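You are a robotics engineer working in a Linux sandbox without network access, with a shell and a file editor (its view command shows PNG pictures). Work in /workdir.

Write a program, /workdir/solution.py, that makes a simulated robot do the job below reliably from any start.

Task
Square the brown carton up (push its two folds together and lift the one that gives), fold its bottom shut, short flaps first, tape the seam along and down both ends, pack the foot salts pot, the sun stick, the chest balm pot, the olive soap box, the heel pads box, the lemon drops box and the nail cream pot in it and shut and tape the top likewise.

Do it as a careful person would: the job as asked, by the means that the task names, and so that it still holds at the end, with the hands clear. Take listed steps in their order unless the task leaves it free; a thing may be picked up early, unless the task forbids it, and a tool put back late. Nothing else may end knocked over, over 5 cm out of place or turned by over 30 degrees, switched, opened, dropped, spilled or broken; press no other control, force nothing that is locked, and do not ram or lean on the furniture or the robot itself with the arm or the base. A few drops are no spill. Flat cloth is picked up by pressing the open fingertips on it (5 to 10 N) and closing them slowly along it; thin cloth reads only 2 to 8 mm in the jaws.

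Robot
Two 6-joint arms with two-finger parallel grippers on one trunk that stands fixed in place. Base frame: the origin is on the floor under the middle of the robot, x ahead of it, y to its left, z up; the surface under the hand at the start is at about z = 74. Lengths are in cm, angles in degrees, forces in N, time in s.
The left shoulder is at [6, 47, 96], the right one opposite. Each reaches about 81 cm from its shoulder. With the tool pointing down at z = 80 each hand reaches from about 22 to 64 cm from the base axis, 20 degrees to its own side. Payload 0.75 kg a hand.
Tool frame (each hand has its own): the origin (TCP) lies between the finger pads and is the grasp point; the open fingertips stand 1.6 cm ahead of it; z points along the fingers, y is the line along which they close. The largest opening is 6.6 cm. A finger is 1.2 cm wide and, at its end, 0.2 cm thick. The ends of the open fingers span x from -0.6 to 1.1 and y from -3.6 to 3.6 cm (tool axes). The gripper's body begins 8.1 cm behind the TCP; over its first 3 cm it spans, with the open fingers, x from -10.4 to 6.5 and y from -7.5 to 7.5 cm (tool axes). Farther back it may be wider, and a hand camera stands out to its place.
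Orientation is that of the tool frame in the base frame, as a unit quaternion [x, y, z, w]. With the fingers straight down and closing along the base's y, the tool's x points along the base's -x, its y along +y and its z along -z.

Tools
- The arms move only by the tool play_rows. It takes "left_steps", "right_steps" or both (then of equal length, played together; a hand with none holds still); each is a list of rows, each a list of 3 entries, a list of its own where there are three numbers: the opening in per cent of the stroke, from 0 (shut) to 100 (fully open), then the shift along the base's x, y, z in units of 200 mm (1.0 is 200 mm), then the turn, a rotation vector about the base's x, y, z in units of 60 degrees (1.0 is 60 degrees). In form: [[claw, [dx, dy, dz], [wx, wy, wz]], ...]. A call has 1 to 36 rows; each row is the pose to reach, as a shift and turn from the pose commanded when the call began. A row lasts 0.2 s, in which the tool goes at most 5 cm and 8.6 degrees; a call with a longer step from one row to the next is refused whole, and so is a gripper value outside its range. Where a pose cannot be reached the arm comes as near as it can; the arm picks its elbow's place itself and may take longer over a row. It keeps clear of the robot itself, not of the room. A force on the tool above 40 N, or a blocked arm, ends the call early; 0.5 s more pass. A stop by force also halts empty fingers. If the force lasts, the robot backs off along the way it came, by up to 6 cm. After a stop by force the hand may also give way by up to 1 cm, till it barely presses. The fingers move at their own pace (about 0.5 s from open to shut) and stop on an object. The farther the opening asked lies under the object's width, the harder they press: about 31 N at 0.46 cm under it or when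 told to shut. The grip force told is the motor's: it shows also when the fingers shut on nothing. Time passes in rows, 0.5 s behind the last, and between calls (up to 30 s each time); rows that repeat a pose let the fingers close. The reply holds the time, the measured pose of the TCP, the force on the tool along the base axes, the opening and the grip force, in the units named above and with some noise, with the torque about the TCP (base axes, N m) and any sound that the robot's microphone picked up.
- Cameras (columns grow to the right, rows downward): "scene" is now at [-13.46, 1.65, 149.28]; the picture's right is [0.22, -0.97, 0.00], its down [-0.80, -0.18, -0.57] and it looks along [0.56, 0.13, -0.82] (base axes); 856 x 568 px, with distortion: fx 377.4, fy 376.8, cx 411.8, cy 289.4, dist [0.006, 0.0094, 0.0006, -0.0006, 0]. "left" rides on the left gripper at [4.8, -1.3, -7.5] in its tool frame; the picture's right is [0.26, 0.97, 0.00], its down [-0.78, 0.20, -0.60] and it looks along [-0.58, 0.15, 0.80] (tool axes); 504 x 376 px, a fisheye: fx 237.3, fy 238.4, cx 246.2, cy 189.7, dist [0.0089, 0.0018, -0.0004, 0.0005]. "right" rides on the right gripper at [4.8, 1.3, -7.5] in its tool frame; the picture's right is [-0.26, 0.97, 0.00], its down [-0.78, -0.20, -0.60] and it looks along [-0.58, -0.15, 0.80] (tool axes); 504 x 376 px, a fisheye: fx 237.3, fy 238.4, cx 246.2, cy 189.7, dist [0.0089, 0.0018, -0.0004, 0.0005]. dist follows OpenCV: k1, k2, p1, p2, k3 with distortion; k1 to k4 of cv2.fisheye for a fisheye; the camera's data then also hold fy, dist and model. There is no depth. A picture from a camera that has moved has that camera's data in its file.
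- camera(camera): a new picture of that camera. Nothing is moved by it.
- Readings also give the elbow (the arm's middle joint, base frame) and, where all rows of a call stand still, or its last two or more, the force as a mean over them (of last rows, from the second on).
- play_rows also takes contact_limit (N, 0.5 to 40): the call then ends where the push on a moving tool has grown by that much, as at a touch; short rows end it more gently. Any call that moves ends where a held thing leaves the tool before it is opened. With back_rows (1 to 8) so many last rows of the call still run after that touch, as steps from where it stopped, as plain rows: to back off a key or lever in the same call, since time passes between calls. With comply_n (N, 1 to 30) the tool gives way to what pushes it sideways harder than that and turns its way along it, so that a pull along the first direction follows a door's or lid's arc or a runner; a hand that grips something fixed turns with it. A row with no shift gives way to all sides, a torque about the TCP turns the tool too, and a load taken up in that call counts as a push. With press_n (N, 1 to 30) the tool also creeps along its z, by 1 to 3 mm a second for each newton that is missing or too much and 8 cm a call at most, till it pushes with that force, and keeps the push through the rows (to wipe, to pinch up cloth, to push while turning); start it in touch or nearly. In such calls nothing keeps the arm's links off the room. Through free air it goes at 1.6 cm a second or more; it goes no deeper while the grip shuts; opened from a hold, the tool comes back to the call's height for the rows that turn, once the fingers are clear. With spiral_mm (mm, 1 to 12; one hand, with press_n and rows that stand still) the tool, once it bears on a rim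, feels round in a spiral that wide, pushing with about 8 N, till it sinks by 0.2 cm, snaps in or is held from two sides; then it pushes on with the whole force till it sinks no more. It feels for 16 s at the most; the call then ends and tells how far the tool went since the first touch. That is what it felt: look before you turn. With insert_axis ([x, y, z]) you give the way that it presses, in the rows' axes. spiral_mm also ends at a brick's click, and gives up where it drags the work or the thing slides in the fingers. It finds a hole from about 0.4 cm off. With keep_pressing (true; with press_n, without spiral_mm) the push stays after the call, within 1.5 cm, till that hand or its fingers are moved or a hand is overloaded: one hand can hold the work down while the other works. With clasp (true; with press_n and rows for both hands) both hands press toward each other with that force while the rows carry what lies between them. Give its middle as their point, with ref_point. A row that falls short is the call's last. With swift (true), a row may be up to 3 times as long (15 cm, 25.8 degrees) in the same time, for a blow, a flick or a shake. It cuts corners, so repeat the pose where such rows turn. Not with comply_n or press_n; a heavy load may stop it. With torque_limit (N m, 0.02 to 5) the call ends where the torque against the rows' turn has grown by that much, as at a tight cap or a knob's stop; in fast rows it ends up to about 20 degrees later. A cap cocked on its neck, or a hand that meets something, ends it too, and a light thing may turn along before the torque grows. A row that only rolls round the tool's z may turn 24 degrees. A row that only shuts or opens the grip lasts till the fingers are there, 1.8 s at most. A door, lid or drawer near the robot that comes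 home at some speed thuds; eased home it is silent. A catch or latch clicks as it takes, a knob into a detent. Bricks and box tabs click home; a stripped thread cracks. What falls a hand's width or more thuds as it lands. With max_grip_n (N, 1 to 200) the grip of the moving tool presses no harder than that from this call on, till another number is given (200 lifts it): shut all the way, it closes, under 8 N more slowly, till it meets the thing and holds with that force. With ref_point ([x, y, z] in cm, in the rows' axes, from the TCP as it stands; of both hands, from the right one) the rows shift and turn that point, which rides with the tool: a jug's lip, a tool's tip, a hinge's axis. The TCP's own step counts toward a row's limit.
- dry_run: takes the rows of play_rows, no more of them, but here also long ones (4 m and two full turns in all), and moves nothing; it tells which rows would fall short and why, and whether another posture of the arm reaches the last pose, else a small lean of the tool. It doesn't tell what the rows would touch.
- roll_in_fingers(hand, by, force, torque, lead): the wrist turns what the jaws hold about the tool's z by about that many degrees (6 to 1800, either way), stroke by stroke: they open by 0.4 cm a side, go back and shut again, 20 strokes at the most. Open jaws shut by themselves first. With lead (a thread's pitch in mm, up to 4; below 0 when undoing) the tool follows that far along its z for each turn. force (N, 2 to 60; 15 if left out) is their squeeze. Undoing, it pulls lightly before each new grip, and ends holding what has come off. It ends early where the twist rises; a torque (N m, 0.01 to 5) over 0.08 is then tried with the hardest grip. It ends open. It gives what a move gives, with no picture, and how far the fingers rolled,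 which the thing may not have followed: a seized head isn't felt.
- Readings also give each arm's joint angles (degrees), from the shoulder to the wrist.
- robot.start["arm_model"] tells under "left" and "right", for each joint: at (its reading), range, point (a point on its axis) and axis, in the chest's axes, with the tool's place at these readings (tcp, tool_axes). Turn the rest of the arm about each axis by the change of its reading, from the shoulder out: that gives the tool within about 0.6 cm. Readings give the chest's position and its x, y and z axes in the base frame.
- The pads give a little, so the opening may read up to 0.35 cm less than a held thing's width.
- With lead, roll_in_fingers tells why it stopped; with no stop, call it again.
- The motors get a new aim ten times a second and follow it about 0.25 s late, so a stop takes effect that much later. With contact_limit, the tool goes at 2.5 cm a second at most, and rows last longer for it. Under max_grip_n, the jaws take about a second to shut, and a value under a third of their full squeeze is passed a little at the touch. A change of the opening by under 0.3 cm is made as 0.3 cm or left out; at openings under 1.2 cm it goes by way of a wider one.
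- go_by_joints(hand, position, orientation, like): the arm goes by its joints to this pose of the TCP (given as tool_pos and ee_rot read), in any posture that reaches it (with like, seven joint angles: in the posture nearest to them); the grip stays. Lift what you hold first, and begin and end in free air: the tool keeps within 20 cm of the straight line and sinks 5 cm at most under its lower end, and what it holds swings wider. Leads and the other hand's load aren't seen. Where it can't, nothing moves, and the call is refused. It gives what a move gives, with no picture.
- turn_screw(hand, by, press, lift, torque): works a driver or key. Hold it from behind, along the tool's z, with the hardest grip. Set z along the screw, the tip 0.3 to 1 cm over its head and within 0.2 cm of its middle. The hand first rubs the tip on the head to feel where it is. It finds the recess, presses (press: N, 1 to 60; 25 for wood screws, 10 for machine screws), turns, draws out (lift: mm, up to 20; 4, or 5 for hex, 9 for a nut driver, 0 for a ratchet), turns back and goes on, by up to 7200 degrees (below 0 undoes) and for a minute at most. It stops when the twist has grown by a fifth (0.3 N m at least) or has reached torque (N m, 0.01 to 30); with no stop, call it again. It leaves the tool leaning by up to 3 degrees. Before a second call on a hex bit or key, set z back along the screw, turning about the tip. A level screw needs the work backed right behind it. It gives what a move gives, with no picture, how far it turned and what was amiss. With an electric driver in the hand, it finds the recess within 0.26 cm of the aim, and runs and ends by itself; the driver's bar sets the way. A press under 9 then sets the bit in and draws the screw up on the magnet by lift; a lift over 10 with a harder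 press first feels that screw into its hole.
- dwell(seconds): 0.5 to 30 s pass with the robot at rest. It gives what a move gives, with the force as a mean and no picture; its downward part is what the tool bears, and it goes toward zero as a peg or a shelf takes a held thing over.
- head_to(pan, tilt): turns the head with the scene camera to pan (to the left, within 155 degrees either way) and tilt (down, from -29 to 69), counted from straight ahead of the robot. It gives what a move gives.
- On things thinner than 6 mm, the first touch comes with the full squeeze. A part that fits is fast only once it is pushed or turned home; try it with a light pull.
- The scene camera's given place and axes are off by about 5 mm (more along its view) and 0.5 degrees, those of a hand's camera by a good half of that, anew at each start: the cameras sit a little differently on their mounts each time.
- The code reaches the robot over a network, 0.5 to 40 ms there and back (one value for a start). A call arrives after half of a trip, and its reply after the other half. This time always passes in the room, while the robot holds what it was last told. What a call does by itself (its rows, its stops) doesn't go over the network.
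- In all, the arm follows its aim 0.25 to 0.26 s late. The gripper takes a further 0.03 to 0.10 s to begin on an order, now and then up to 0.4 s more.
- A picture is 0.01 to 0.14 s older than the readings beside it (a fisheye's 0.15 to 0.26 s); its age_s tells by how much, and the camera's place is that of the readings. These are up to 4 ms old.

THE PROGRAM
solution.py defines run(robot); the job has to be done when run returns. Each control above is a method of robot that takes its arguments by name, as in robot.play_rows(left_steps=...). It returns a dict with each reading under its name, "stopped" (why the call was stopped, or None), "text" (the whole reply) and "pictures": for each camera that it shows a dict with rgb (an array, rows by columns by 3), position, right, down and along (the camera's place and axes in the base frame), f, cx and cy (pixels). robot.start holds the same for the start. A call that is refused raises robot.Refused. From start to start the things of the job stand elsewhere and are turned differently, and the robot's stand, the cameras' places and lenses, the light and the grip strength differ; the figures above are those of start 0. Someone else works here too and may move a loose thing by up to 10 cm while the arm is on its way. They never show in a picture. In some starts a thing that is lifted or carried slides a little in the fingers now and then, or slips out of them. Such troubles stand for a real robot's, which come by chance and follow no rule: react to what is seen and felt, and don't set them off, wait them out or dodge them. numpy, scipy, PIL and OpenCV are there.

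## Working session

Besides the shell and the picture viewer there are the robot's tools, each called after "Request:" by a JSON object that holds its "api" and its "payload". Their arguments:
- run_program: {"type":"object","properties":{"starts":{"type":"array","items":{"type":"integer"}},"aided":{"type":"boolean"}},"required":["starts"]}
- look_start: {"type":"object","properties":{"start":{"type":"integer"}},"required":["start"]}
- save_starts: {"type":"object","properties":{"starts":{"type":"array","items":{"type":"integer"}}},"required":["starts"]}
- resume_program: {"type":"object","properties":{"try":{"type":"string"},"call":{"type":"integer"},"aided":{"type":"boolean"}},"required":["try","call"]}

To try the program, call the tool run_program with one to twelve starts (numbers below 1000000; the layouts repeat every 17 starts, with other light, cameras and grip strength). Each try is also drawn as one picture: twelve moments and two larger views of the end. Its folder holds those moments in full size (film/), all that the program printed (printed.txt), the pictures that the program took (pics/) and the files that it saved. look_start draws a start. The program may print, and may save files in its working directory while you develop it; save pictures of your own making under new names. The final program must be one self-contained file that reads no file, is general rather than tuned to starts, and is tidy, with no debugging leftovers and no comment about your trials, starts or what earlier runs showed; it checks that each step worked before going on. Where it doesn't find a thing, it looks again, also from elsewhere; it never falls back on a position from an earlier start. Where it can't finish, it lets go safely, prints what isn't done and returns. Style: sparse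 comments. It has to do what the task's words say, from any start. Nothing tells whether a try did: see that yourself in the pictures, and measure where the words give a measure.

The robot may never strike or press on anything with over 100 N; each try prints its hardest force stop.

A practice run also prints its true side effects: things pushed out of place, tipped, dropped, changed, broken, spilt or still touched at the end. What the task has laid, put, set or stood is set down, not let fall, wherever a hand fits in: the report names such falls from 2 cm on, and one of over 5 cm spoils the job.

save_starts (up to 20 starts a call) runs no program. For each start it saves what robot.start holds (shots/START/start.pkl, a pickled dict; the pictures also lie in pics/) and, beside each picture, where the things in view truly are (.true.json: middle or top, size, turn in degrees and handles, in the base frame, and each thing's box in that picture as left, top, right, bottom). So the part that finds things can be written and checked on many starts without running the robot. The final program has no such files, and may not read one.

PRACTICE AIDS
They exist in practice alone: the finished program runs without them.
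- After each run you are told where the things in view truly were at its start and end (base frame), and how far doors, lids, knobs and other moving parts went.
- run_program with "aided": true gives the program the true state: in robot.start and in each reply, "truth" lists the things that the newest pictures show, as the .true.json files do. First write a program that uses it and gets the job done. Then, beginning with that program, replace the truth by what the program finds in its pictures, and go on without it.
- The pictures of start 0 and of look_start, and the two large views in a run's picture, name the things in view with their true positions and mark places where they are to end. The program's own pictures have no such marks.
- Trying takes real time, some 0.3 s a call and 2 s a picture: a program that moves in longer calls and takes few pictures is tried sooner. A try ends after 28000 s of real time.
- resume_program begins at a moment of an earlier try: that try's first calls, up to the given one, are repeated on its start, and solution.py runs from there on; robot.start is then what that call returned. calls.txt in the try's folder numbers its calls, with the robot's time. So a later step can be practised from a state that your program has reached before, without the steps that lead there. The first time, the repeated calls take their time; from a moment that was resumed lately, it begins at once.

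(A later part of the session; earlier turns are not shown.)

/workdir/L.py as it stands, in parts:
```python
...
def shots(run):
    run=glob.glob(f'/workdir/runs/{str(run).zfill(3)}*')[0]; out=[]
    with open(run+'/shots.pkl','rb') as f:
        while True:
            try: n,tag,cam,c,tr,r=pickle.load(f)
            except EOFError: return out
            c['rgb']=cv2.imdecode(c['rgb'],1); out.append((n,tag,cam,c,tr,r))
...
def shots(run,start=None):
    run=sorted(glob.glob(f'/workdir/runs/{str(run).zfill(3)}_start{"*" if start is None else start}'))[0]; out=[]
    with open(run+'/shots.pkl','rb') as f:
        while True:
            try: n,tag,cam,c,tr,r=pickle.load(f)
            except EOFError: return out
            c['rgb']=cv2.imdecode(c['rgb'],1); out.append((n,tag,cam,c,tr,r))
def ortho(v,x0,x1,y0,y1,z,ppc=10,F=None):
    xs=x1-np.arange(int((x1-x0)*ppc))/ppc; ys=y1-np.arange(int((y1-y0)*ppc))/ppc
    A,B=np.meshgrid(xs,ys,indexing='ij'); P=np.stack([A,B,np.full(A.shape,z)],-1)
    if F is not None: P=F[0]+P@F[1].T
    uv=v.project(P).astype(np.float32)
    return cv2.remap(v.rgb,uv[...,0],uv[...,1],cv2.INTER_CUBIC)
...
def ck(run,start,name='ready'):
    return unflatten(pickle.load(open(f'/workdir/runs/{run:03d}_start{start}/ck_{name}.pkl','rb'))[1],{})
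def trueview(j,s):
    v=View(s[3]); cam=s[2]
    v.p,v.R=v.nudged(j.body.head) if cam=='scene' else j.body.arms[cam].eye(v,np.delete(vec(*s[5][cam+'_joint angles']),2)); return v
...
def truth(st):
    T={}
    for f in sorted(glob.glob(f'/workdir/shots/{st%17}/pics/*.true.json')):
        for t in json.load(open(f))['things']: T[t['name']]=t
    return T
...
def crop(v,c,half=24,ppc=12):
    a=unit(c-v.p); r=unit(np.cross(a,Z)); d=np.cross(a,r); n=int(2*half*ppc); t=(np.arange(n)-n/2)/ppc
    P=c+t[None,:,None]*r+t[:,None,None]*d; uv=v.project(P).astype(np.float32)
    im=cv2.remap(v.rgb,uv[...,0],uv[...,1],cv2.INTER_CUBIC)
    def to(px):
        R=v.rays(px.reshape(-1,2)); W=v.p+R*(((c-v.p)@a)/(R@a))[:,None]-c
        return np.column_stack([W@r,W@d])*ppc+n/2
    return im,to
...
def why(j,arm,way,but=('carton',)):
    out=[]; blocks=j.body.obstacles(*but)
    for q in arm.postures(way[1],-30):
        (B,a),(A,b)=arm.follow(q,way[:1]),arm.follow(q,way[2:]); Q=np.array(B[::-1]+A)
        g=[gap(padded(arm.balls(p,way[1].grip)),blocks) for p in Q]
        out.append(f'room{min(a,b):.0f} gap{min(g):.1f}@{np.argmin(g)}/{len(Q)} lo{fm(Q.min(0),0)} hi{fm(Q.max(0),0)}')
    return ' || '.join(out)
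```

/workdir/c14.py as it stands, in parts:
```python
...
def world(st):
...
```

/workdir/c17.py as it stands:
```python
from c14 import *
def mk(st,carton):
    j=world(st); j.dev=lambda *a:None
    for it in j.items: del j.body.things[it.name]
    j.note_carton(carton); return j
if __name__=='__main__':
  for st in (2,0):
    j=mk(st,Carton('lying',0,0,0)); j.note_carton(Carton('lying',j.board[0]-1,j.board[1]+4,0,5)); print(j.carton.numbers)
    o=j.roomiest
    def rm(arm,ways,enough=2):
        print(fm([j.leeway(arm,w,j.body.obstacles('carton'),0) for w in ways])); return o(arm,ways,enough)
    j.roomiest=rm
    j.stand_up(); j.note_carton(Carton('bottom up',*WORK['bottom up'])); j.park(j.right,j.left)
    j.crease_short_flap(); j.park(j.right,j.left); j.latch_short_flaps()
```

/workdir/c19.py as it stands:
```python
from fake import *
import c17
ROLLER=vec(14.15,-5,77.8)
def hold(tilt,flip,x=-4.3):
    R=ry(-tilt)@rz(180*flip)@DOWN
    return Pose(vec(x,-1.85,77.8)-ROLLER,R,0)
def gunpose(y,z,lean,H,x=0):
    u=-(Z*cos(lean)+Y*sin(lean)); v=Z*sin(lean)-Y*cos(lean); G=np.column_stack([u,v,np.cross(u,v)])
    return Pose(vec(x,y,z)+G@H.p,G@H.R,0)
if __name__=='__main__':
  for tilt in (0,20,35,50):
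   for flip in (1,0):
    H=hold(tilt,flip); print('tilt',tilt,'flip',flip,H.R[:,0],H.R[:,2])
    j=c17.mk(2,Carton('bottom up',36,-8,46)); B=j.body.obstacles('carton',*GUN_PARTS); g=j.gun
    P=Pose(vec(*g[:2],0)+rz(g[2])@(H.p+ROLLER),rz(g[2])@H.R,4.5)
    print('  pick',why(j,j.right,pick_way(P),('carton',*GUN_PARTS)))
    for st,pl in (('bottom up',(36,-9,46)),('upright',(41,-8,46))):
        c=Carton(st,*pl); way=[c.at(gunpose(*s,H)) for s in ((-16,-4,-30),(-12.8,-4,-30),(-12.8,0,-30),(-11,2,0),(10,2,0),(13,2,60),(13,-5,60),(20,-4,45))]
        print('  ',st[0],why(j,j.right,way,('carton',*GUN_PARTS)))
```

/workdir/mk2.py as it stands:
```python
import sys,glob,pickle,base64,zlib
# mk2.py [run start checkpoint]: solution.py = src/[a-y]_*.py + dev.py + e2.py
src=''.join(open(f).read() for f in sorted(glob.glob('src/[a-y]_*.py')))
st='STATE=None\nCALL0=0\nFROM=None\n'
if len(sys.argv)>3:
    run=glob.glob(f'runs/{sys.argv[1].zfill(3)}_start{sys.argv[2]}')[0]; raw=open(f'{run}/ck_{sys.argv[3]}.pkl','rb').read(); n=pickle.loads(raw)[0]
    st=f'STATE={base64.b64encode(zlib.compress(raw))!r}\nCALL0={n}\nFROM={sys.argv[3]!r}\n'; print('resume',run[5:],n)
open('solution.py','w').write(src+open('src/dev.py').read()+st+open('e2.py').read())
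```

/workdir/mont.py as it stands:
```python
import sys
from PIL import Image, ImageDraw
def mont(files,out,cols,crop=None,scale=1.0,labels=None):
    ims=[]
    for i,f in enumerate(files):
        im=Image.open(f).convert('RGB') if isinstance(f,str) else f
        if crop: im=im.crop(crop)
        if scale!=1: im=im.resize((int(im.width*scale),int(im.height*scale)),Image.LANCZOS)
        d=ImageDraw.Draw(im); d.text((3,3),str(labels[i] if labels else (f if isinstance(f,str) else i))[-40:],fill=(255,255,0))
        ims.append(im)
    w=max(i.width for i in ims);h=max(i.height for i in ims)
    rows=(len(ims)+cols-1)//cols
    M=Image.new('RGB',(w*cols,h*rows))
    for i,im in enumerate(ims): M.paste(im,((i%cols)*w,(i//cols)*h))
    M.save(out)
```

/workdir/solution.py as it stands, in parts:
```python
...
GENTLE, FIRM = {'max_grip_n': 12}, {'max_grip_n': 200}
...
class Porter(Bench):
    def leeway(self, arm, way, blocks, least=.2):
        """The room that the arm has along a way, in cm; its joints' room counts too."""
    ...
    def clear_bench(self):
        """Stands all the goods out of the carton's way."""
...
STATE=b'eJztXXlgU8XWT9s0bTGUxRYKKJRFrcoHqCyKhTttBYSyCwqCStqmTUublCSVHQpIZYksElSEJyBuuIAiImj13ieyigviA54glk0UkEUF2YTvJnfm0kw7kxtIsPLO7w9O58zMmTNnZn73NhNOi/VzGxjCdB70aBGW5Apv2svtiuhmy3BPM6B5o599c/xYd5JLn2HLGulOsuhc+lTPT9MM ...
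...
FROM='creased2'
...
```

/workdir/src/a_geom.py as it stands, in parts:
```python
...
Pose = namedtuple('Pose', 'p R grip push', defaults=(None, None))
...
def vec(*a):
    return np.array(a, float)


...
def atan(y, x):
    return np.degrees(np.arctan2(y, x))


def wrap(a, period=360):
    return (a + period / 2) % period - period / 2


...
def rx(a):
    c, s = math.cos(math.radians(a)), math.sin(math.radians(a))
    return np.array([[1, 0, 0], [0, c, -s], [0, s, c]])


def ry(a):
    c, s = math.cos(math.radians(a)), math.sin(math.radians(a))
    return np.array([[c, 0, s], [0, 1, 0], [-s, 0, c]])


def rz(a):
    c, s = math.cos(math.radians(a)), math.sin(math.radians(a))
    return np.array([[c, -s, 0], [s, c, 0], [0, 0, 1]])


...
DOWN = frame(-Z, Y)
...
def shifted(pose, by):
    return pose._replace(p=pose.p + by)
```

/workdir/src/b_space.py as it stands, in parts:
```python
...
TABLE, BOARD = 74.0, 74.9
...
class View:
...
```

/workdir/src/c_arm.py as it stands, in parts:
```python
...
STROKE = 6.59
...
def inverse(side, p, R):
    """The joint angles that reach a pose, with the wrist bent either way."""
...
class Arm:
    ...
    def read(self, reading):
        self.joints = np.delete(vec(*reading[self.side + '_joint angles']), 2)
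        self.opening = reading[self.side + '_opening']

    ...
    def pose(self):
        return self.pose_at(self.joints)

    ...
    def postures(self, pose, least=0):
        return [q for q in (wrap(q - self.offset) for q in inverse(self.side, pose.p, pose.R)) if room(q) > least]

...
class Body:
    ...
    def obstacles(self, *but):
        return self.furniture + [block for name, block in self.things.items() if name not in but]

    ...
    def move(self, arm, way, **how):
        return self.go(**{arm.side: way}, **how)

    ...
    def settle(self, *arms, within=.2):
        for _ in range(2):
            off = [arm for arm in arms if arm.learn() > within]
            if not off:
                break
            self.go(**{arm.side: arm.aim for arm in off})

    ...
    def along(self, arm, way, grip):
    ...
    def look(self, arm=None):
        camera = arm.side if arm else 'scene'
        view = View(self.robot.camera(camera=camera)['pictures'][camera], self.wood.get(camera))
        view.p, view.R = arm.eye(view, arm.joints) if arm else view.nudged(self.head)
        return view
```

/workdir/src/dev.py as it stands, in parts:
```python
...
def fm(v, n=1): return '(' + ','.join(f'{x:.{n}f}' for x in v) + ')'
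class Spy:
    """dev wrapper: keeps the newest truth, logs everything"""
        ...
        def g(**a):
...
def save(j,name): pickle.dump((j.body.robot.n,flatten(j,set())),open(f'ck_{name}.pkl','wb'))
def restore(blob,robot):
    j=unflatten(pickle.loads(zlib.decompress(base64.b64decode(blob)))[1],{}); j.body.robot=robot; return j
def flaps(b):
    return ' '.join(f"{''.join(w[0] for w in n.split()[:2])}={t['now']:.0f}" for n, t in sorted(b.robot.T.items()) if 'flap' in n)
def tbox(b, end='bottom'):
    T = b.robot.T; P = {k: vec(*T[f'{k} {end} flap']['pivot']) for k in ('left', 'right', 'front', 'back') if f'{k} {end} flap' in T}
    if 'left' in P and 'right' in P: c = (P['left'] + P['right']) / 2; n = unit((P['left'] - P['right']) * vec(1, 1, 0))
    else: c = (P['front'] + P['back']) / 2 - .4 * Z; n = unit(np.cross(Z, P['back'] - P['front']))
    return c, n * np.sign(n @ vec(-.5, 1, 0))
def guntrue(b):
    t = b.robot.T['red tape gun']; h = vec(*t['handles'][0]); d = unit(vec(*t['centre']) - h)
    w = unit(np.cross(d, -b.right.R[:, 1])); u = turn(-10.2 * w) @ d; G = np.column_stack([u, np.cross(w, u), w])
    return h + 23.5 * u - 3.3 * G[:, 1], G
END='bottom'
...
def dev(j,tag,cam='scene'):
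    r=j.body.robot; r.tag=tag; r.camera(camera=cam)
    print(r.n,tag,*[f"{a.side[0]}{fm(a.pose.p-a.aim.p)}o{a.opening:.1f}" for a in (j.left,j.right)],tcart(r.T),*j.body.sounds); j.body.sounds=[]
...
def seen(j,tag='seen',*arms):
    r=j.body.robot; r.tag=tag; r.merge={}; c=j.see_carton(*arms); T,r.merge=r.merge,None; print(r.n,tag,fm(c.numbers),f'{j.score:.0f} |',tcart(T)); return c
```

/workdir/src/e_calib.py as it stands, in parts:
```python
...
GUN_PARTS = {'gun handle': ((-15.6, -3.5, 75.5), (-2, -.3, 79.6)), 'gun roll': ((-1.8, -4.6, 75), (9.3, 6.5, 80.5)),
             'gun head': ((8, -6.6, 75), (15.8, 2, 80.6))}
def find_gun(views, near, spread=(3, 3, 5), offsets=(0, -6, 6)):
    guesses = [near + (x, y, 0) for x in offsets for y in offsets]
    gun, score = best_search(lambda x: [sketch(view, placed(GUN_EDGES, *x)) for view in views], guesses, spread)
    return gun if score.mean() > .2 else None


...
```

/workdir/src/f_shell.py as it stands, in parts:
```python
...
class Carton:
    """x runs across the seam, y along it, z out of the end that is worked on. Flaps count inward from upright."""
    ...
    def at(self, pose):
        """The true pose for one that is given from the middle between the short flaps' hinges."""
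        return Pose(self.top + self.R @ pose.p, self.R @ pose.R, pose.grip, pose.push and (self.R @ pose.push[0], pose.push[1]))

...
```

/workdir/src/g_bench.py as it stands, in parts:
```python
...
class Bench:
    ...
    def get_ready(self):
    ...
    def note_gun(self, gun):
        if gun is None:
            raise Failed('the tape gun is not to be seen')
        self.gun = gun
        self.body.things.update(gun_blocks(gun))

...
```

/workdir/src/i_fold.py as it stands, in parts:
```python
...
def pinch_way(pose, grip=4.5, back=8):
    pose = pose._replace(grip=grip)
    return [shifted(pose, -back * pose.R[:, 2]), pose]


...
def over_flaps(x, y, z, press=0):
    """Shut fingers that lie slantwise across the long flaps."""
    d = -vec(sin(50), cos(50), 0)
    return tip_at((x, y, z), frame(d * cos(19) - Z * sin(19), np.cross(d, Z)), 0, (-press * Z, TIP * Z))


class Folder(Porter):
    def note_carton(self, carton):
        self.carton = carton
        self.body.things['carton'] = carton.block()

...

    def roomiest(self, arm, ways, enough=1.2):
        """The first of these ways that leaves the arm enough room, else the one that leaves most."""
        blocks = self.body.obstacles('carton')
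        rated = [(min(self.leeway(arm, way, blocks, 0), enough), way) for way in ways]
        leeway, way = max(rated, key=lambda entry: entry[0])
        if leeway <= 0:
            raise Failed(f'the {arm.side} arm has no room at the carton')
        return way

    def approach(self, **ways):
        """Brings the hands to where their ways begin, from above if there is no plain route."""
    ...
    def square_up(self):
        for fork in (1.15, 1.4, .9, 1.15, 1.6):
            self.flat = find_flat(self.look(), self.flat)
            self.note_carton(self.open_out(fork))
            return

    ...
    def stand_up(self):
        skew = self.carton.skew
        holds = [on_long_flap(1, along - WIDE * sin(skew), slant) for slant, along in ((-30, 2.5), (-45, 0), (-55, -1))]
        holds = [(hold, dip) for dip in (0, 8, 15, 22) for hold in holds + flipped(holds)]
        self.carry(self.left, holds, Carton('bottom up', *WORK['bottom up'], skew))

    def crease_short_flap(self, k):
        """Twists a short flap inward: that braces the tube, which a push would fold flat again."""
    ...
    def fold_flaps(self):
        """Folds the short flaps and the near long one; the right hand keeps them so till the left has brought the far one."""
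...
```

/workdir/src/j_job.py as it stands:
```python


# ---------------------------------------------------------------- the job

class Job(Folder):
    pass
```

```bash
cd /workdir && cat > c20.py <<'E'
from L import *
S=shots(62)
print([(s[0],s[1],s[2]) for s in S][:40])
E
python c20.py; ls runs | tr '\n' ' '; ls runs/074_start2; cat runs/074_start2/printed.txt
```

```text
[(4, '', 'scene'), (7, 'left0', 'left'), (10, 'left1', 'left'), (13, 'left2', 'left'), (16, 'left3', 'left'), (19, 'left4', 'left'), (22, 'left5', 'left'), (25, 'left6', 'left'), (28, 'left7', 'left'), (31, 'left8', 'left'), (34, 'left9', 'left'), (37, 'left10', 'left'), (40, 'left11', 'left'), (43, 'left12', 'left'), (46, 'left13', 'left'), (51, 'left14', 'left'), (54, 'left15', 'left'), (57, 'left16', 'left'), (60, 'left17', 'left'), (63, 'left18', 'left'), (66, 'left19', 'left'), (69, 'left20', 'left'), (72, 'left21', 'left'), (78, 'right0', 'right'), (81, 'right1', 'right'), (84, 'right2', 'right'), (87, 'right3', 'right'), (90, 'right4', 'right'), (93, 'right5', 'right'), (96, 'right6', 'right'), (99, 'right7', 'right'), (102, 'right8', 'right'), (105, 'right9', 'right'), (108, 'right10', 'right'), (111, 'right11', 'right'), (114, 'right12', 'right'), (117, 'right13', 'right'), (122, 'right14', 'right'), (125, 'right15', 'right'), (128, 'right16', 'right')]
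002_start0 003_start0 004_start0 005_start0 006_start3 007_start3 008_start3 009_start3 010_start3 011_start3 012_start3 013_start3 014_start3 015_start3 016_start3 017_start3 018_start0 019_start0 020_start0 021_start0 022_start3 023_start3 024_start3 025_start3 026_start3 027_start3 028_start3 029_start3 030_start3 031_start3 032_start3 033_start3 034_start3 035_start3 036_start3 037_start3 038_start3 039_start3 040_start3 041_start3 042_start3 043_start3 044_start3 045_start3 046_start3 047_start3 048_start3 049_start3 049_start5 050_start3 051_start3 052_start3 053_start3 054_start3 055_start3 056_start3 057_start3 058_start3 059_start3 060_start3 061_start3 062_start3 062_start5 062_start8 063_start0 063_start10 063_start13 063_start16 063_start2 063_start3 063_start7 063_start9 064_start13 064_start16 064_start2 065_start13 066_start2 067_start2 068_start2 069_start2 070_start2 071_start2 072_start2 073_start2 074_start2 calls.txt
ck_shut.pkl
film
film.png
pics
printed.txt
shots.pkl
solution.py
311 arc l(0.9,-0.1,0.5)o6.6 r(-0.5,1.1,0.1)o6.6 a=87 fb=-1 ft=-3 lb=112 rb=110 C[32.1, -13.0, 87.5] y-42.0 t90
313 roll l(0.9,0.2,0.0)o4.0 r(-1.6,2.1,-0.4)o4.1 a=88 bb=-1 fb=66 lb=99 rb=98 C[30.8, -14.0, 87.5] y-44.0 t90
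315 left out l(0.0,-0.1,-0.2)o6.6 r(-1.0,1.4,-0.3)o4.1 a=87 bb=-1 fb=68 lb=89 rb=100 C[31.2, -14.3, 87.9] y-44.0 t90
321 seen (36.5,-8.9,46.1,2.5,-2.9,80.7,65.3,95.0) 67 | a=87 bb=-1 fb=68 lb=89 rb=100 C[31.2, -14.4, 87.9] y-44.0 t90
327 swept l(3.6,2.2,0.6)o0.0 r(-0.8,1.1,-0.3)o4.1 a=87 bb=27 fb=69 lb=89 rb=100 C[31.3, -14.7, 88.0] y-44.0 t90
329 across l(0.4,0.0,1.9)o0.0 r(-1.3,1.5,-0.4)o4.0 a=87 bb=55 fb=67 lb=89 rb=98 C[30.9, -14.5, 87.5] y-43.0 t90
331 right out l(0.3,0.0,1.9)o0.0 r(-0.2,-0.1,-0.1)o6.6 a=88 bb=56 fb=53 ft=6 lb=89 rb=89 C[31.2, -14.6, 87.5] y-43.0 t90
333 down l(0.6,0.4,-0.3)o0.0 r(-0.2,-0.1,-0.1)o6.6 a=88 bb=90 fb=90 lb=90 rb=90 C[31.0, -14.6, 87.5] y-44.0 t90
337 seen (36.1,-9.0,46.9,2.9,93.8,94.6,93.2,40.8) 73 | a=88 bb=90 fb=90 lb=90 rb=90 C[31.0, -14.6, 87.5] y-44.0 t90
```

```bash
cd /workdir && cat > c20.py <<'E'
from L import *
S=shots(52)
print([(s[0],s[1],s[2]) for s in S])
sel=[s for s in S if s[2]=='scene']
ims=[Image.fromarray(crop(View(s[3]),vec(40,-14,96),26,9)[0]) for s in (sel[1],sel[3],sel[8],sel[12],sel[16],sel[19])]
mont(ims,'v/a.png',3)
j=ck(74,2,'shut'); 
S=shots(64,2); s=[s for s in S if s[2]=='scene'][0]; v=trueview(j,s)
Image.fromarray(ortho(v,18,62,-58,-32,79,ppc=20)).rotate(-90,expand=True).save('v/b.png')
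E
python c20.py
```

```text
[(1, '', 'scene'), (208, '', 'scene'), (210, '', 'scene'), (212, '', 'scene'), (214, '', 'scene'), (216, '', 'scene'), (220, '', 'scene'), (222, '', 'scene'), (224, '', 'scene'), (226, '', 'scene'), (229, '', 'scene'), (231, '', 'scene'), (233, '', 'scene'), (235, '', 'scene'), (237, '', 'scene'), (239, '', 'scene'), (241, '', 'scene'), (244, '', 'scene'), (246, '', 'scene'), (248, '', 'scene'), (250, '', 'scene'), (252, '', 'scene'), (254, '', 'scene'), (256, '', 'scene'), (257, '', 'left'), (270, '', 'right'), (271, '', 'scene'), (272, '', 'left')]
```

View /workdir/v/a.png

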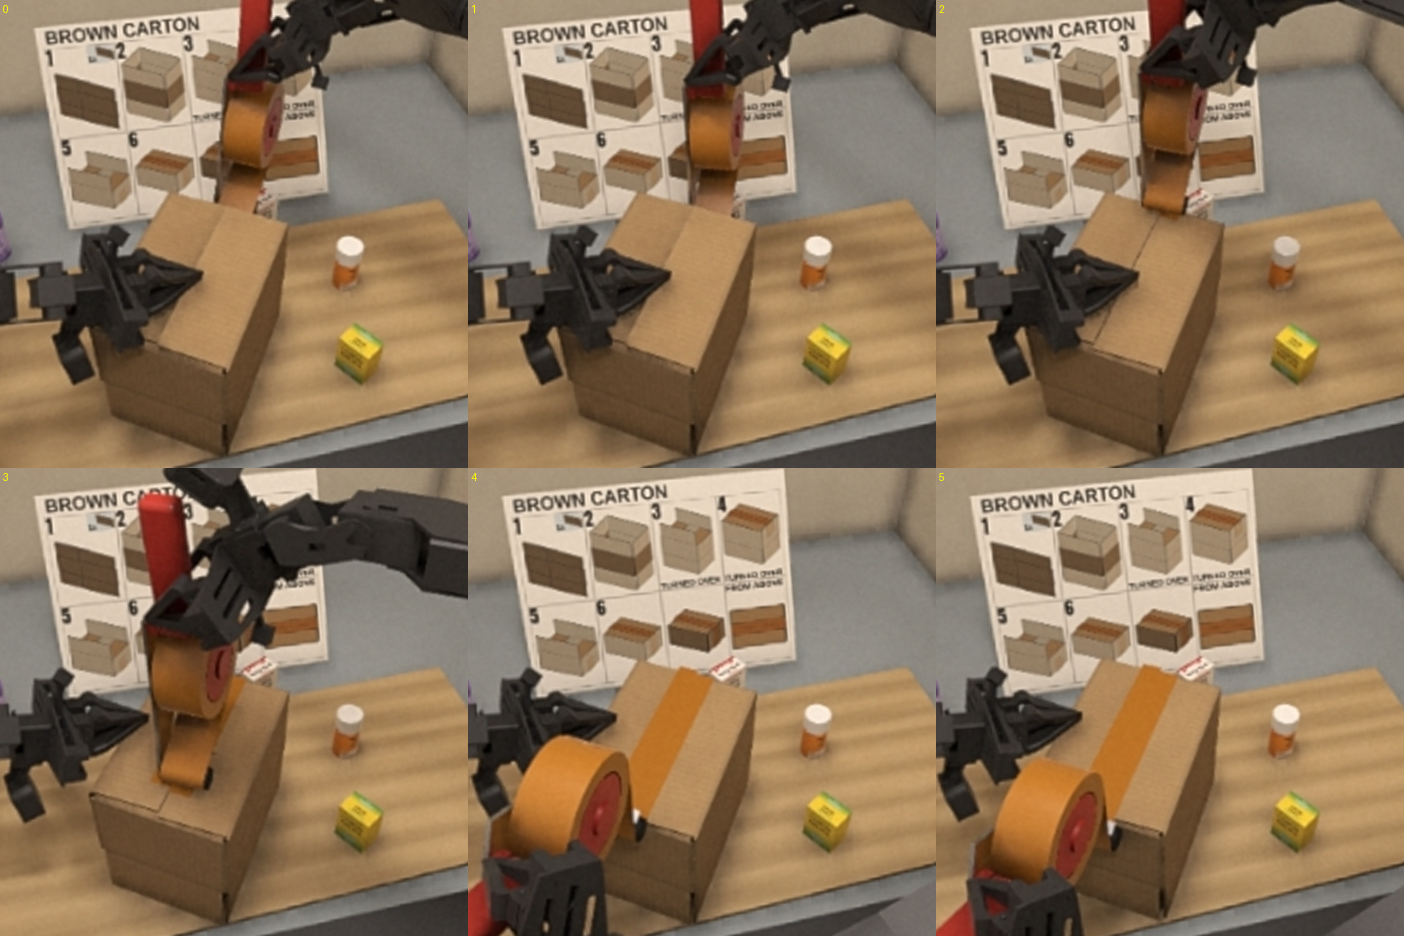

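View /workdir/v/b.png

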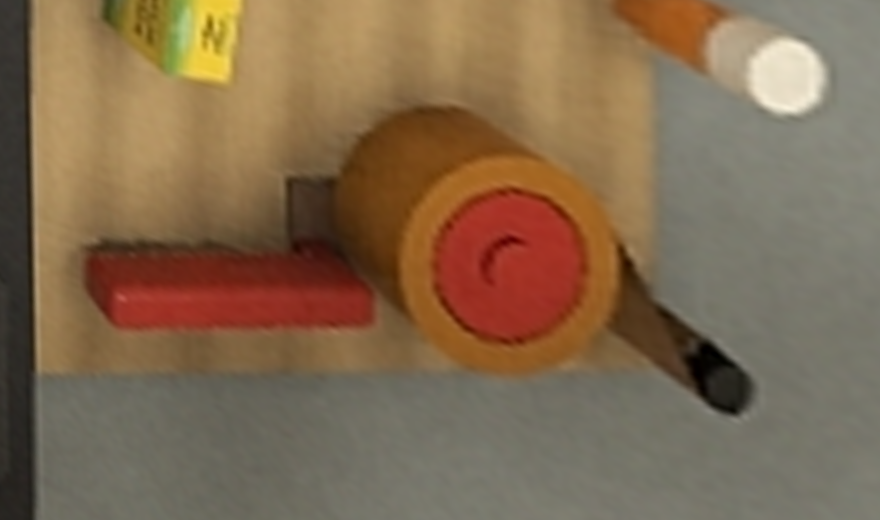

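```bash
cd /workdir && cat c14.py | head -30; cat > c20.py <<'E'
from c19 import *
import c17
from c14 import world
for st in range(17):
    T=truth(st); t=T.get('red tape gun'); j=world(st); g=j.gun
    H=hold(0,1); P=Pose(vec(*g[:2],0)+rz(g[2])@(H.p+ROLLER),rz(g[2])@H.R,4.5)
    print(st,fm(j.board),fm(g),t and (t['centre'],t['yaw']),[fm(wrap(q),0) for q in inverse('right',P.p,P.R)][:1])
j=c17.mk(2,Carton('bottom up',36,-8,46))
for tilt in (30,37,45):
  H=hold(tilt,1)
  for st,pl in (('bottom up',(36,-9,46)),('upright',(41,-8,46))):
    c=Carton(st,*pl); print(tilt,st)
    for s in ((-16,-4,10),(-12.8,-4,10),(-11,2,0),(0,2,20),(10,2,30),(13,2,60),(13,-5,60),(20,-4,45)):
        P=c.at(gunpose(*s,H)); print('   ',s,fm(P.p,0),[fm(q,0) for q in j.right.postures(P)])
E
python c20.py
```

```text
from fake import *
import time,sys
def world(st):
    T=truth(st); j=Job(Fake()); b=j.body; tb=T['packing board']; j.board=vec(*tb['centre'][:2],wrap(tb['yaw']+90,180)); j.flat=j.board
    b.furniture=furniture(j.board[1]); b.furniture.insert(0, Block(vec(*j.board[:2], TABLE), rz(j.board[2]), vec(17, 47, BOARD - TABLE)))
    b.things={'carton': Block(vec(*j.flat[:2], BOARD), rz(j.flat[2]), vec(12.8, 18.6, 1.4))}
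    v=View(pickle.load(open(f'shots/{st}/start.pkl','rb'))['pictures']['scene'])
    try: b.things['sheet']=find_sheet(v)
    except Failed: b.things['sheet']=Block(vec(78,0,87.4),ry(29.4),vec(.2,21,15)); print('nosheet')
    if st==7: b.things['sheet']=Block(vec(72.6,1.3,87.4),ry(29.4),vec(.2,21,15))
    j.note_gun(j.board+(2,-39,0))
    for it in j.items:
        t=T[it.name]; it.centre=vec(*t['centre']); it.axes=rz(t['yaw'])
        if t['tilt']>3: it.axes=rz(wrap(t['yaw']+90,180))@ry(t['tilt'])@rz(90)
        j.note(it)
    for a in (j.left,j.right): a.adrift=False; j.park(a)
    return j
def one(st):
    j=world(st); out=f'{st} sheet{fm(j.body.things["sheet"].centre,0)}'
    for rnd in range(2):
      for it in [i for i in sorted(j.items,key=lambda i:-i.centre[0]) for _ in (0,1)]:
        if j.is_stored(it): continue
        t=time.time(); m=j.plan_storing(it)
        if m is None: out+=f'\n   {it.name[:4]} NONE'; continue
        pick=held_at(it,m.hold); t0=it.tilt; it.axes=m.put.R@m.hold.R.T; it.centre=m.put.p-it.axes@m.hold.p; j.note(it)
        if m.worth<2.7: out+=f'\n   {it.name[:4]} t{t0:.0f} {m.arm.side[0]} w{m.worth:.1f} z{fm(pick.R[:,2],2)} y{pick.R[2,1]:.2f} up{it.axes[2,2]:.0f} at{fm(it.centre-(0,j.board[1],0),0)} {time.time()-t:.1f}s'
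    print(out,flush=True)
if __name__=='__main__':
  import multiprocessing as mp
  mp.Pool(2).map(one,[int(a) for a in sys.argv[1:]] or range(17),1)
0 (42.1,-3.7,0.0) (44.1,-42.7,0.0) None ['(4,21,123,0,36,-176)']
1 (37.5,-1.5,0.0) (39.5,-40.5,0.0) None ['(9,16,133,0,32,-171)']
2 (37.5,-6.5,0.0) (39.5,-45.5,0.0) None ['(-1,15,133,0,31,179)']
3 (40.8,-6.1,2.0) (42.8,-45.1,2.0) None ['(-0,19,126,0,35,178)']
4 (42.5,-1.5,0.0) (44.5,-40.5,0.0) None ['(8,21,122,0,37,-172)']
5 (41.5,3.0,1.0) (43.5,-36.0,1.0) None ['(15,21,122,0,37,-166)']
6 (41.6,-0.3,1.0) (43.6,-39.3,1.0) None ['(10,21,123,0,36,-171)']
7 (40.7,-6.9,2.0) (42.7,-45.9,2.0) None ['(-2,19,126,0,35,176)']
8 (41.2,-1.3,1.0) (43.2,-40.3,1.0) None ['(8,20,124,0,36,-173)']
9 (42.5,-5.3,1.0) (44.5,-44.3,1.0) None ['(1,21,122,0,37,-180)']
10 (41.3,1.1,1.0) (43.3,-37.9,1.0) None ['(12,21,123,0,36,-169)']
11 (36.2,-3.0,1.0) (38.2,-42.0,1.0) None ['(6,14,136,0,30,-175)']
12 (36.7,-3.4,1.0) (38.7,-42.4,1.0) None ['(5,14,135,0,31,-176)']
13 (37.1,-2.4,0.0) (39.1,-41.4,0.0) None ['(7,15,134,0,31,-173)']
14 (42.5,-6.5,0.0) (44.5,-45.5,0.0) None ['(-1,21,122,0,37,179)']
15 (41.9,1.3,3.0) (43.9,-37.7,3.0) None ['(12,21,122,0,37,-171)']
16 (42.5,-6.5,0.0) (44.5,-45.5,0.0) None ['(-1,21,122,0,37,179)']
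30 bottom up
    (-16, -4, 10) (47,-20,107) ['(29,-4,113,40,15,-56)', '(29,-4,113,-140,-15,124)']
    (-12.8, -4, 10) (45,-18,107) ['(35,-6,114,24,12,-37)', '(35,-6,114,-156,-12,143)']
    (-11, 2, 0) (46,-19,113) ['(29,-7,104,32,28,-38)', '(29,-7,104,-148,-28,142)']
    (0, 2, 20) (34,-7,113) ['(67,-5,103,-52,36,40)', '(67,-5,103,128,-36,-140)']
    (10, 2, 30) (24,2,112) ['(86,10,88,-64,57,48)', '(86,10,88,116,-57,-132)']
    (13, 2, 60) (16,10,106) ['(99,34,67,-78,77,36)', '(99,34,67,102,-77,-144)']
    (13, -5, 60) (16,10,99) ['(99,39,73,-80,75,46)', '(99,39,73,100,-75,-134)']
    (20, -4, 45) (14,12,104) ['(100,38,62,-71,74,46)', '(100,38,62,109,-74,-134)']
30 upright
    (-16, -4, 10) (52,-19,100) ['(27,10,110,90,12,-108)', '(27,10,110,-90,-12,72)']
    (-12.8, -4, 10) (50,-17,100) ['(32,9,112,97,8,-113)', '(32,9,112,-83,-8,67)']
    (-11, 2, 0) (51,-18,105) ['(27,6,104,55,20,-63)', '(27,6,104,-125,-20,117)']
    (0, 2, 20) (39,-6,105) ['(60,4,107,-68,24,56)', '(60,4,107,112,-24,-124)']
    (10, 2, 30) (29,3,104) ['(80,16,94,-73,46,60)', '(80,16,94,107,-46,-120)']
    (13, 2, 60) (21,11,99) ['(93,40,72,-82,70,45)', '(93,40,72,98,-70,-135)']
    (13, -5, 60) (21,11,92) ['(93,47,74,-85,69,55)', '(93,47,74,95,-69,-125)']
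    (20, -4, 45) (19,13,96) ['(95,43,67,-76,66,55)', '(95,43,67,104,-66,-125)']
37 bottom up
    (-16, -4, 10) (47,-20,107) ['(30,-3,107,17,23,-33)', '(30,-3,107,-163,-23,147)']
    (-12.8, -4, 10) (45,-18,107) ['(36,-4,109,6,22,-20)', '(36,-4,109,-174,-22,160)']
    (-11, 2, 0) (46,-19,113) ['(30,-5,98,22,37,-27)', '(30,-5,98,-158,-37,153)']
    (0, 2, 20) (34,-7,113) ['(67,-3,97,-43,45,31)', '(67,-3,97,137,-45,-149)']
    (10, 2, 30) (24,2,112) ['(86,12,81,-56,64,41)', '(86,12,81,124,-64,-139)']
    (13, 2, 60) (16,10,106) ['(99,39,57,-73,84,29)', '(99,39,57,107,-84,-151)']
    (13, -5, 60) (16,10,99) ['(99,43,64,-74,81,40)', '(99,43,64,106,-81,-140)']
    (20, -4, 45) (14,12,104) ['(100,43,51,-65,81,39)', '(100,43,51,115,-81,-141)']
37 upright
    (-16, -4, 10) (52,-19,100) ['(28,10,105,38,14,-56)', '(28,10,105,-142,-14,124)']
    (-12.8, -4, 10) (50,-17,100) ['(33,9,107,26,11,-41)', '(33,9,107,-154,-11,139)']
    (-11, 2, 0) (51,-18,105) ['(27,7,98,33,27,-42)', '(27,7,98,-147,-27,138)']
    (0, 2, 20) (39,-6,105) ['(60,6,101,-50,31,39)', '(60,6,101,130,-31,-141)']
    (10, 2, 30) (29,3,104) ['(80,18,87,-62,52,49)', '(80,18,87,118,-52,-131)']
    (13, 2, 60) (21,11,99) ['(94,44,63,-75,76,38)', '(94,44,63,105,-76,-142)']
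    (13, -5, 60) (21,11,92) ['(94,50,65,-78,74,47)', '(94,50,65,102,-74,-133)']
    (20, -4, 45) (19,13,96) ['(95,47,58,-68,72,47)', '(95,47,58,112,-72,-133)']
45 bottom up
    (-16, -4, 10) (47,-20,107) ['(32,-1,101,6,35,-22)', '(32,-1,101,-174,-35,158)']
    (-12.8, -4, 10) (45,-18,107) ['(37,-2,102,-1,34,-13)']
    (-11, 2, 0) (46,-19,113) ['(31,-1,90,14,48,-21)', '(31,-1,90,-166,-48,159)']
    (0, 2, 20) (34,-7,113) ['(67,1,89,-36,55,24)', '(67,1,89,144,-55,-156)']
    (10, 2, 30) (24,2,112) ['(86,17,71,-49,73,34)', '(86,17,71,131,-73,-146)']
    (13, 2, 60) (16,10,106) ['(99,47,40,-69,94,21)', '(99,47,40,111,-94,-159)']
    (13, -5, 60) (16,10,99) ['(99,49,51,-69,90,32)', '(99,49,51,111,-90,-148)']
    (20, -4, 45) (14,12,104) ['(99,51,32,-60,92,29)', '(99,51,32,120,-92,-151)']
45 upright
    (-16, -4, 10) (52,-19,100) ['(29,12,99,12,24,-30)', '(29,12,99,-168,-24,150)']
    (-12.8, -4, 10) (50,-17,100) ['(34,10,101,5,23,-20)']
    (-11, 2, 0) (51,-18,105) ['(28,9,91,20,38,-29)', '(28,9,91,-160,-38,151)']
    (0, 2, 20) (39,-6,105) ['(61,8,94,-39,42,27)', '(61,8,94,141,-42,-153)']
    (10, 2, 30) (29,3,104) ['(80,21,79,-52,61,40)', '(80,21,79,128,-61,-140)']
    (13, 2, 60) (21,11,99) ['(93,50,49,-70,85,30)', '(93,50,49,110,-85,-150)']
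    (13, -5, 60) (21,11,92) ['(93,55,53,-71,82,39)', '(93,55,53,109,-82,-141)']
    (20, -4, 45) (19,13,96) ['(94,53,43,-61,81,37)', '(94,53,43,119,-81,-143)']
```

```bash
cd /workdir && mv src/j_job.py src/m_job.py && sed -i 's/class Job(Folder)/class Job(Taper)/' src/m_job.py && cat > src/j_tape.py <<'E'


# ---------------------------------------------------------------- the tape gun

ROLLER, HANDLE, NOSE, BALANCE = vec(14.15, -5, 77.8), vec(-4.3, -1.85, 77.8), vec(15.5, -5, BOARD), vec(3.2, -1, 77.6)
DROOP, GUN_WEIGHT = 40, 4.2


def gun_hold(droop):
    """The tool's pose as seen from the roller, when the gun droops so far in the jaws."""
    return Pose(HANDLE - ROLLER, ry(-droop) @ rz(180) @ DOWN, 0)


def raising_way(gun, roll):
    """Lifts the handle while the nose rests: first the gun swivels in the jaws, then the hand tips along."""
    nose, way = (*gun[:2], 0) + rz(gun[2]) @ NOSE, []
    for t in np.linspace(0, 1, 6):
        G = rz(gun[2] - 35 * t) @ ry(DROOP * t / .6)
        way.append(Pose(nose + G @ (HANDLE - NOSE), G @ rx(roll * (1 - t)) @ gun_hold(min(DROOP * t / .6, DROOP)).R, 0))
    return way + [shifted(way[-1], vec(-2, 2, 6))]


class Taper(Folder):
    def rolling(self, y, z, lean, along=0, down=0):
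        """The hand's pose that has the roller over the seam, and the push on it."""
        G = rx(-lean) @ rz(180) @ ry(90)
        hold = self.gun_hold
        push = vec(0, along, -down), -hold.p @ hold.R
        return self.carton.at(Pose(vec(self.lane, y, z) + G @ hold.p, G @ hold.R, 0, push if along or down else None))

    def take_gun(self):
        body, arm = self.body, self.right
        self.gun_hold, self.lane = gun_hold(DROOP), 0
        blocks = body.obstacles(*GUN_PARTS)
        for _ in range(3):
            ways = [pinch_way(way[0], STROKE, 9) + way for way in (raising_way(self.gun, roll) for roll in range(0, -11, -1))]
            way = max(ways, key=lambda way: min(1.2, min(self.leeway(arm, way + [self.rolling(-20, 0, 10)], blocks, 0), 1.2)))
            self.approach(right=way + [self.rolling(-20, 0, 10)])
            was = self.gun
            self.note_gun(find_gun([body.look(), body.look(arm)], was)); print('gun', was, self.gun)
            if math.dist(was[:2], self.gun[:2]) < .5:
                break
        body.move(arm, way[1], speed=1.5, options=FIRM)
        body.move(arm, way[2]); self.dev('pinch', 'right')
        arm.load = GUN_WEIGHT / 2, np.zeros(3)
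        body.move(arm, way[3:6], speed=1.2, options={'max_grip_n': 10}, hold=1); self.dev('swivel', 'right')
        body.move(arm, way[5], options=FIRM, hold=2)
        body.move(arm, way[6:8], speed=1.2, spin=5); self.dev('steep', 'right')
        arm.load = GUN_WEIGHT, (BALANCE - HANDLE) @ self.gun_hold.R
        body.move(arm, way[8], speed=1.2); self.dev('lifted', 'right')
        body.move(arm, self.rolling(-20, 0, 10), speed=2, spin=6)
        body.settle(arm)
        self.gun_way = way
E
cat > c20.py <<'E'
from fake import *
from c14 import world
for st in (0,2,5,7,11,14):
    j=world(st); j.gun_hold,j.lane=gun_hold(DROOP),0
    for it in j.items: del j.body.things[it.name]
    for c in (Carton('bottom up',36,-9,46),Carton('upright',41,-8,46)):
        j.note_carton(c); B=j.body.obstacles(*GUN_PARTS); out=[]
        for roll in (6,3,0,-3,-6,-9):
            w=raising_way(j.gun,roll); w=pinch_way(w[0],STROKE,9)+w+[j.rolling(-20,0,10)]
            out.append(j.leeway(j.right,w,B,0))
        print(st,c.stance,fm(out))
    print(why(j,j.right,w,GUN_PARTS))
E
python c20.py
```

```text
0 bottom up (-1.0,-1.0,-1.0,-1.0,-1.0,-1.0)
0 upright (-1.0,-1.0,-1.0,-1.0,-1.0,-1.0)
room-99 gap0.8@3/17 lo(1,9,42,-14,39,-162) hi(12,47,122,13,109,-144) || room-99 gap0.8@3/12 lo(9,9,94,166,-67,18) hi(12,21,122,177,-39,30)
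2 bottom up (-1.0,-1.0,-1.0,-1.0,0.9,0.8)
2 upright (-1.0,-1.0,-1.0,-1.0,0.9,0.8)
room10 gap0.8@3/34 lo(-3,1,54,-17,27,-165) hi(23,41,133,41,113,-46) || room-99 gap0.8@3/12 lo(5,1,107,163,-63,15) hi(9,16,133,177,-33,28)
5 bottom up (-1.0,-1.0,-1.0,-1.0,-1.0,-1.0)
5 upright (-1.0,-1.0,-1.0,-1.0,-1.0,-1.0)
room-99 gap0.8@3/18 lo(7,11,14,-13,41,-153) hi(22,62,120,20,123,-131) || room-99 gap0.8@3/12 lo(19,11,91,167,-69,27) hi(22,23,120,178,-41,38)
7 bottom up (-1.0,-1.0,-1.0,-1.0,-1.0,0.5)
7 upright (-1.0,-1.0,-1.0,-1.0,-1.0,0.5)
room3 gap0.8@5/34 lo(-3,6,32,-16,27,-169) hi(23,53,126,41,123,-46) || room-99 gap0.8@5/12 lo(4,6,99,164,-65,11) hi(7,19,126,177,-36,25)
11 bottom up (-1.0,-1.0,-1.0,1.0,0.9,0.8)
11 upright (-1.0,-1.0,-1.0,1.0,0.9,0.8)
room16 gap0.8@3/34 lo(1,0,59,-16,27,-159) hi(23,37,135,41,110,-46) || room-99 gap0.8@3/12 lo(13,0,108,164,-63,21) hi(15,15,135,177,-33,32)
14 bottom up (-1.0,-1.0,-1.0,-1.0,-1.0,-1.0)
14 upright (-1.0,-1.0,-1.0,-1.0,-1.0,-1.0)
room-99 gap0.8@3/17 lo(-1,9,39,-15,38,-166) hi(7,49,122,12,111,-147) || room-99 gap0.8@3/12 lo(5,9,94,165,-67,14) hi(7,22,122,177,-38,27)
```

```bash
cd /workdir && python - <<'E'
import re
s=open('src/j_tape.py').read()
a=s.index('def raising_way'); b=s.index('class Taper')
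s=s[:a]+'''def raising_way(gun, roll):
    """Lifts the handle while the nose rests: first the gun swivels in the jaws, then the hand tips along."""
    handle, way = rz(gun[2]) @ HANDLE + (*gun[:2], 0), []
    for t in np.linspace(0, 1, 6):
        G = rz(gun[2] - 25 * t) @ ry(DROOP * t / .6)
        way.append(Pose(vec(*handle[:2] + (0, 7 * t), BOARD + G[2] @ (HANDLE - NOSE)),
                        G @ rx(roll * (1 - t)) @ gun_hold(min(DROOP * t / .6, DROOP)).R, 0))
    return way + [shifted(way[-1], vec(0, 2, 5))]


'''+s[b:]
open('src/j_tape.py','w').write(s)
E
python c20.py
```

```text
0 bottom up (-1.0,-1.0,-1.0,0.7,0.9,0.8)
0 upright (-1.0,-1.0,-1.0,0.7,0.9,0.8)
room13 gap0.8@3/33 lo(8,6,86,-14,27,-162) hi(23,21,122,42,100,-46) || room-99 gap0.8@3/12 lo(9,6,115,166,-60,18) hi(13,21,122,177,-39,27)
2 bottom up (-1.0,-1.0,-1.0,-1.0,0.9,0.8)
2 upright (-1.0,-1.0,-1.0,-1.0,0.9,0.8)
room10 gap0.8@3/33 lo(4,-2,95,-17,27,-165) hi(23,16,133,43,97,-46) || room-99 gap0.8@3/12 lo(5,-2,126,163,-58,15) hi(9,16,133,177,-33,24)
5 bottom up (-1.0,0.6,1.3,1.1,0.9,0.8)
5 upright (-1.0,0.6,1.3,1.1,0.9,0.8)
room22 gap0.8@3/33 lo(13,9,84,-13,27,-153) hi(23,23,120,41,98,-46) || room-99 gap0.8@3/12 lo(20,9,111,167,-62,27) hi(23,23,120,177,-41,36)
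7 bottom up (-1.0,-1.0,-1.0,-1.0,-1.0,0.8)
7 upright (-1.0,-1.0,-1.0,-1.0,-1.0,0.8)
room6 gap0.8@3/33 lo(4,3,90,-16,27,-169) hi(23,19,126,43,100,-46) || room-99 gap0.8@3/12 lo(4,3,119,164,-59,11) hi(7,19,126,177,-36,20)
11 bottom up (-1.0,-1.0,-1.0,1.0,0.9,0.8)
11 upright (-1.0,-1.0,-1.0,1.0,0.9,0.8)
room16 gap0.8@5/33 lo(9,-3,95,-16,27,-159) hi(23,15,135,42,95,-46) || room-99 gap0.8@5/12 lo(13,-3,127,164,-58,21) hi(16,15,135,177,-33,29)
14 bottom up (-1.0,-1.0,-1.0,-1.0,0.7,0.8)
14 upright (-1.0,-1.0,-1.0,-1.0,0.7,0.8)
room9 gap0.8@3/33 lo(4,6,86,-15,27,-166) hi(23,22,122,42,100,-46) || room-99 gap0.8@3/12 lo(5,6,115,165,-60,14) hi(8,22,122,177,-38,22)
```

```bash
cd /workdir && python - <<'E'
s=open('src/i_fold.py').read()
s=s.replace('''    def roomiest(self, arm, ways, enough=1.2):
        """The first of these ways that leaves the arm enough room, else the one that leaves most."""
        blocks = self.body.obstacles('carton')
''','''    def roomiest(self, arm, ways, enough=1.2, touched=('carton',)):
        """The first of these ways that leaves the arm enough room, else the one that leaves most."""
        blocks = self.body.obstacles(*touched)
''').replace("has no room at the carton')","has no room at the {next(iter(touched))}')")
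open('src/i_fold.py','w').write(s)
s=open('src/j_tape.py').read()
s=s.replace('''        blocks = body.obstacles(*GUN_PARTS)
''','').replace('''            ways = [pinch_way(way[0], STROKE, 9) + way for way in (raising_way(self.gun, roll) for roll in range(0, -11, -1))]
            way = max(ways, key=lambda way: min(1.2, min(self.leeway(arm, way + [self.rolling(-20, 0, 10)], blocks, 0), 1.2)))
            self.approach(right=way + [self.rolling(-20, 0, 10)])
''','''            ways = [raising_way(self.gun, -roll) + [self.rolling(-20, 0, 10)] for roll in range(11)]
            way = self.roomiest(arm, [pinch_way(way[0], STROKE, 9) + way for way in ways], .8, GUN_PARTS)
            self.approach(right=way)
''').replace("body.move(arm, self.rolling(-20, 0, 10), speed=2, spin=6)","body.move(arm, way[9], speed=2, spin=6)")
open('src/j_tape.py','w').write(s)
s=open('src/dev.py').read()
s=s.replace("-b.right.R[:, 1]","-b.right.pose.R[:, 1]")
s+='''
def gunlog(j,tag):
    r=j.body.robot; r.tag=str(tag); r.camera(camera='scene'); c=j.carton; a=j.right; h=j.gun_hold
    s=f'{r.n} {tag} read{fm((a.pose.p+a.pose.R@(-h.p@h.R)-c.top)@c.R)}'
    try:
        c1,n1=tbox(j.body,END)
        if 'left '+END+' flap' not in r.T and not ('front '+END+' flap' in r.T): raise KeyError
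        j.tb=c1,n1
    except KeyError: c1,n1=getattr(j,'tb',(c.top,c.R[:,1]))
    if 'red tape gun' in r.T:
        o,G=guntrue(j.body); B=np.column_stack([np.cross(n1,Z),n1,Z]); u=G[:,0]@B; ut=G[:,0]@a.pose.R
        s+=f' true{fm((o-c1)@B)} lean{atan(-u[1],-u[2]):.0f} side{57*u[0]:.0f} droop{atan(ut[2],ut[0]):.0f} box{fm(((c1-c.top)@c.R)[:2])}'
    print(s,flaps(j.body)[:17],*j.body.sounds); j.body.sounds=[]
'''
open('src/dev.py','w').write(s)
E
cat > e2.py <<'E'
def gun1(j):
    j.note_carton(Carton('bottom up',36.2,-9,46.5,2,(90,90,90,90)))
    j.body.move(j.left,j.carton.at(over_flaps(-2.5,2.5,1.1,18)),speed=1); j.dev('press')
    j.take_gun(); gunlog(j,'ready'); j.dev('held','right'); j.dev('held','left')
STEPS=[('ready',lambda j:j.get_ready()),('clear',lambda j:j.clear_bench()),('open',lambda j:(j.square_up(),seen(j))),('stood',lambda j:(j.stand_up(),seen(j))),
       ('creased',lambda j:(j.crease_short_flap(1),seen(j))),('creased2',lambda j:(j.crease_short_flap(-1),seen(j))),('shut',lambda j:(j.fold_flaps(),seen(j,'seen',j.right))),
       ('gun',gun1)]
def run(robot):
    robot=Spy(robot); j=restore(STATE,robot) if STATE else Job(robot); names=[n for n,_ in STEPS]
    for name,f in STEPS[names.index(FROM)+1 if FROM else 0:]: f(j); save(j,name)
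E
python mk2.py 74 2 shut
```

```text
resume 074_start2 337
```

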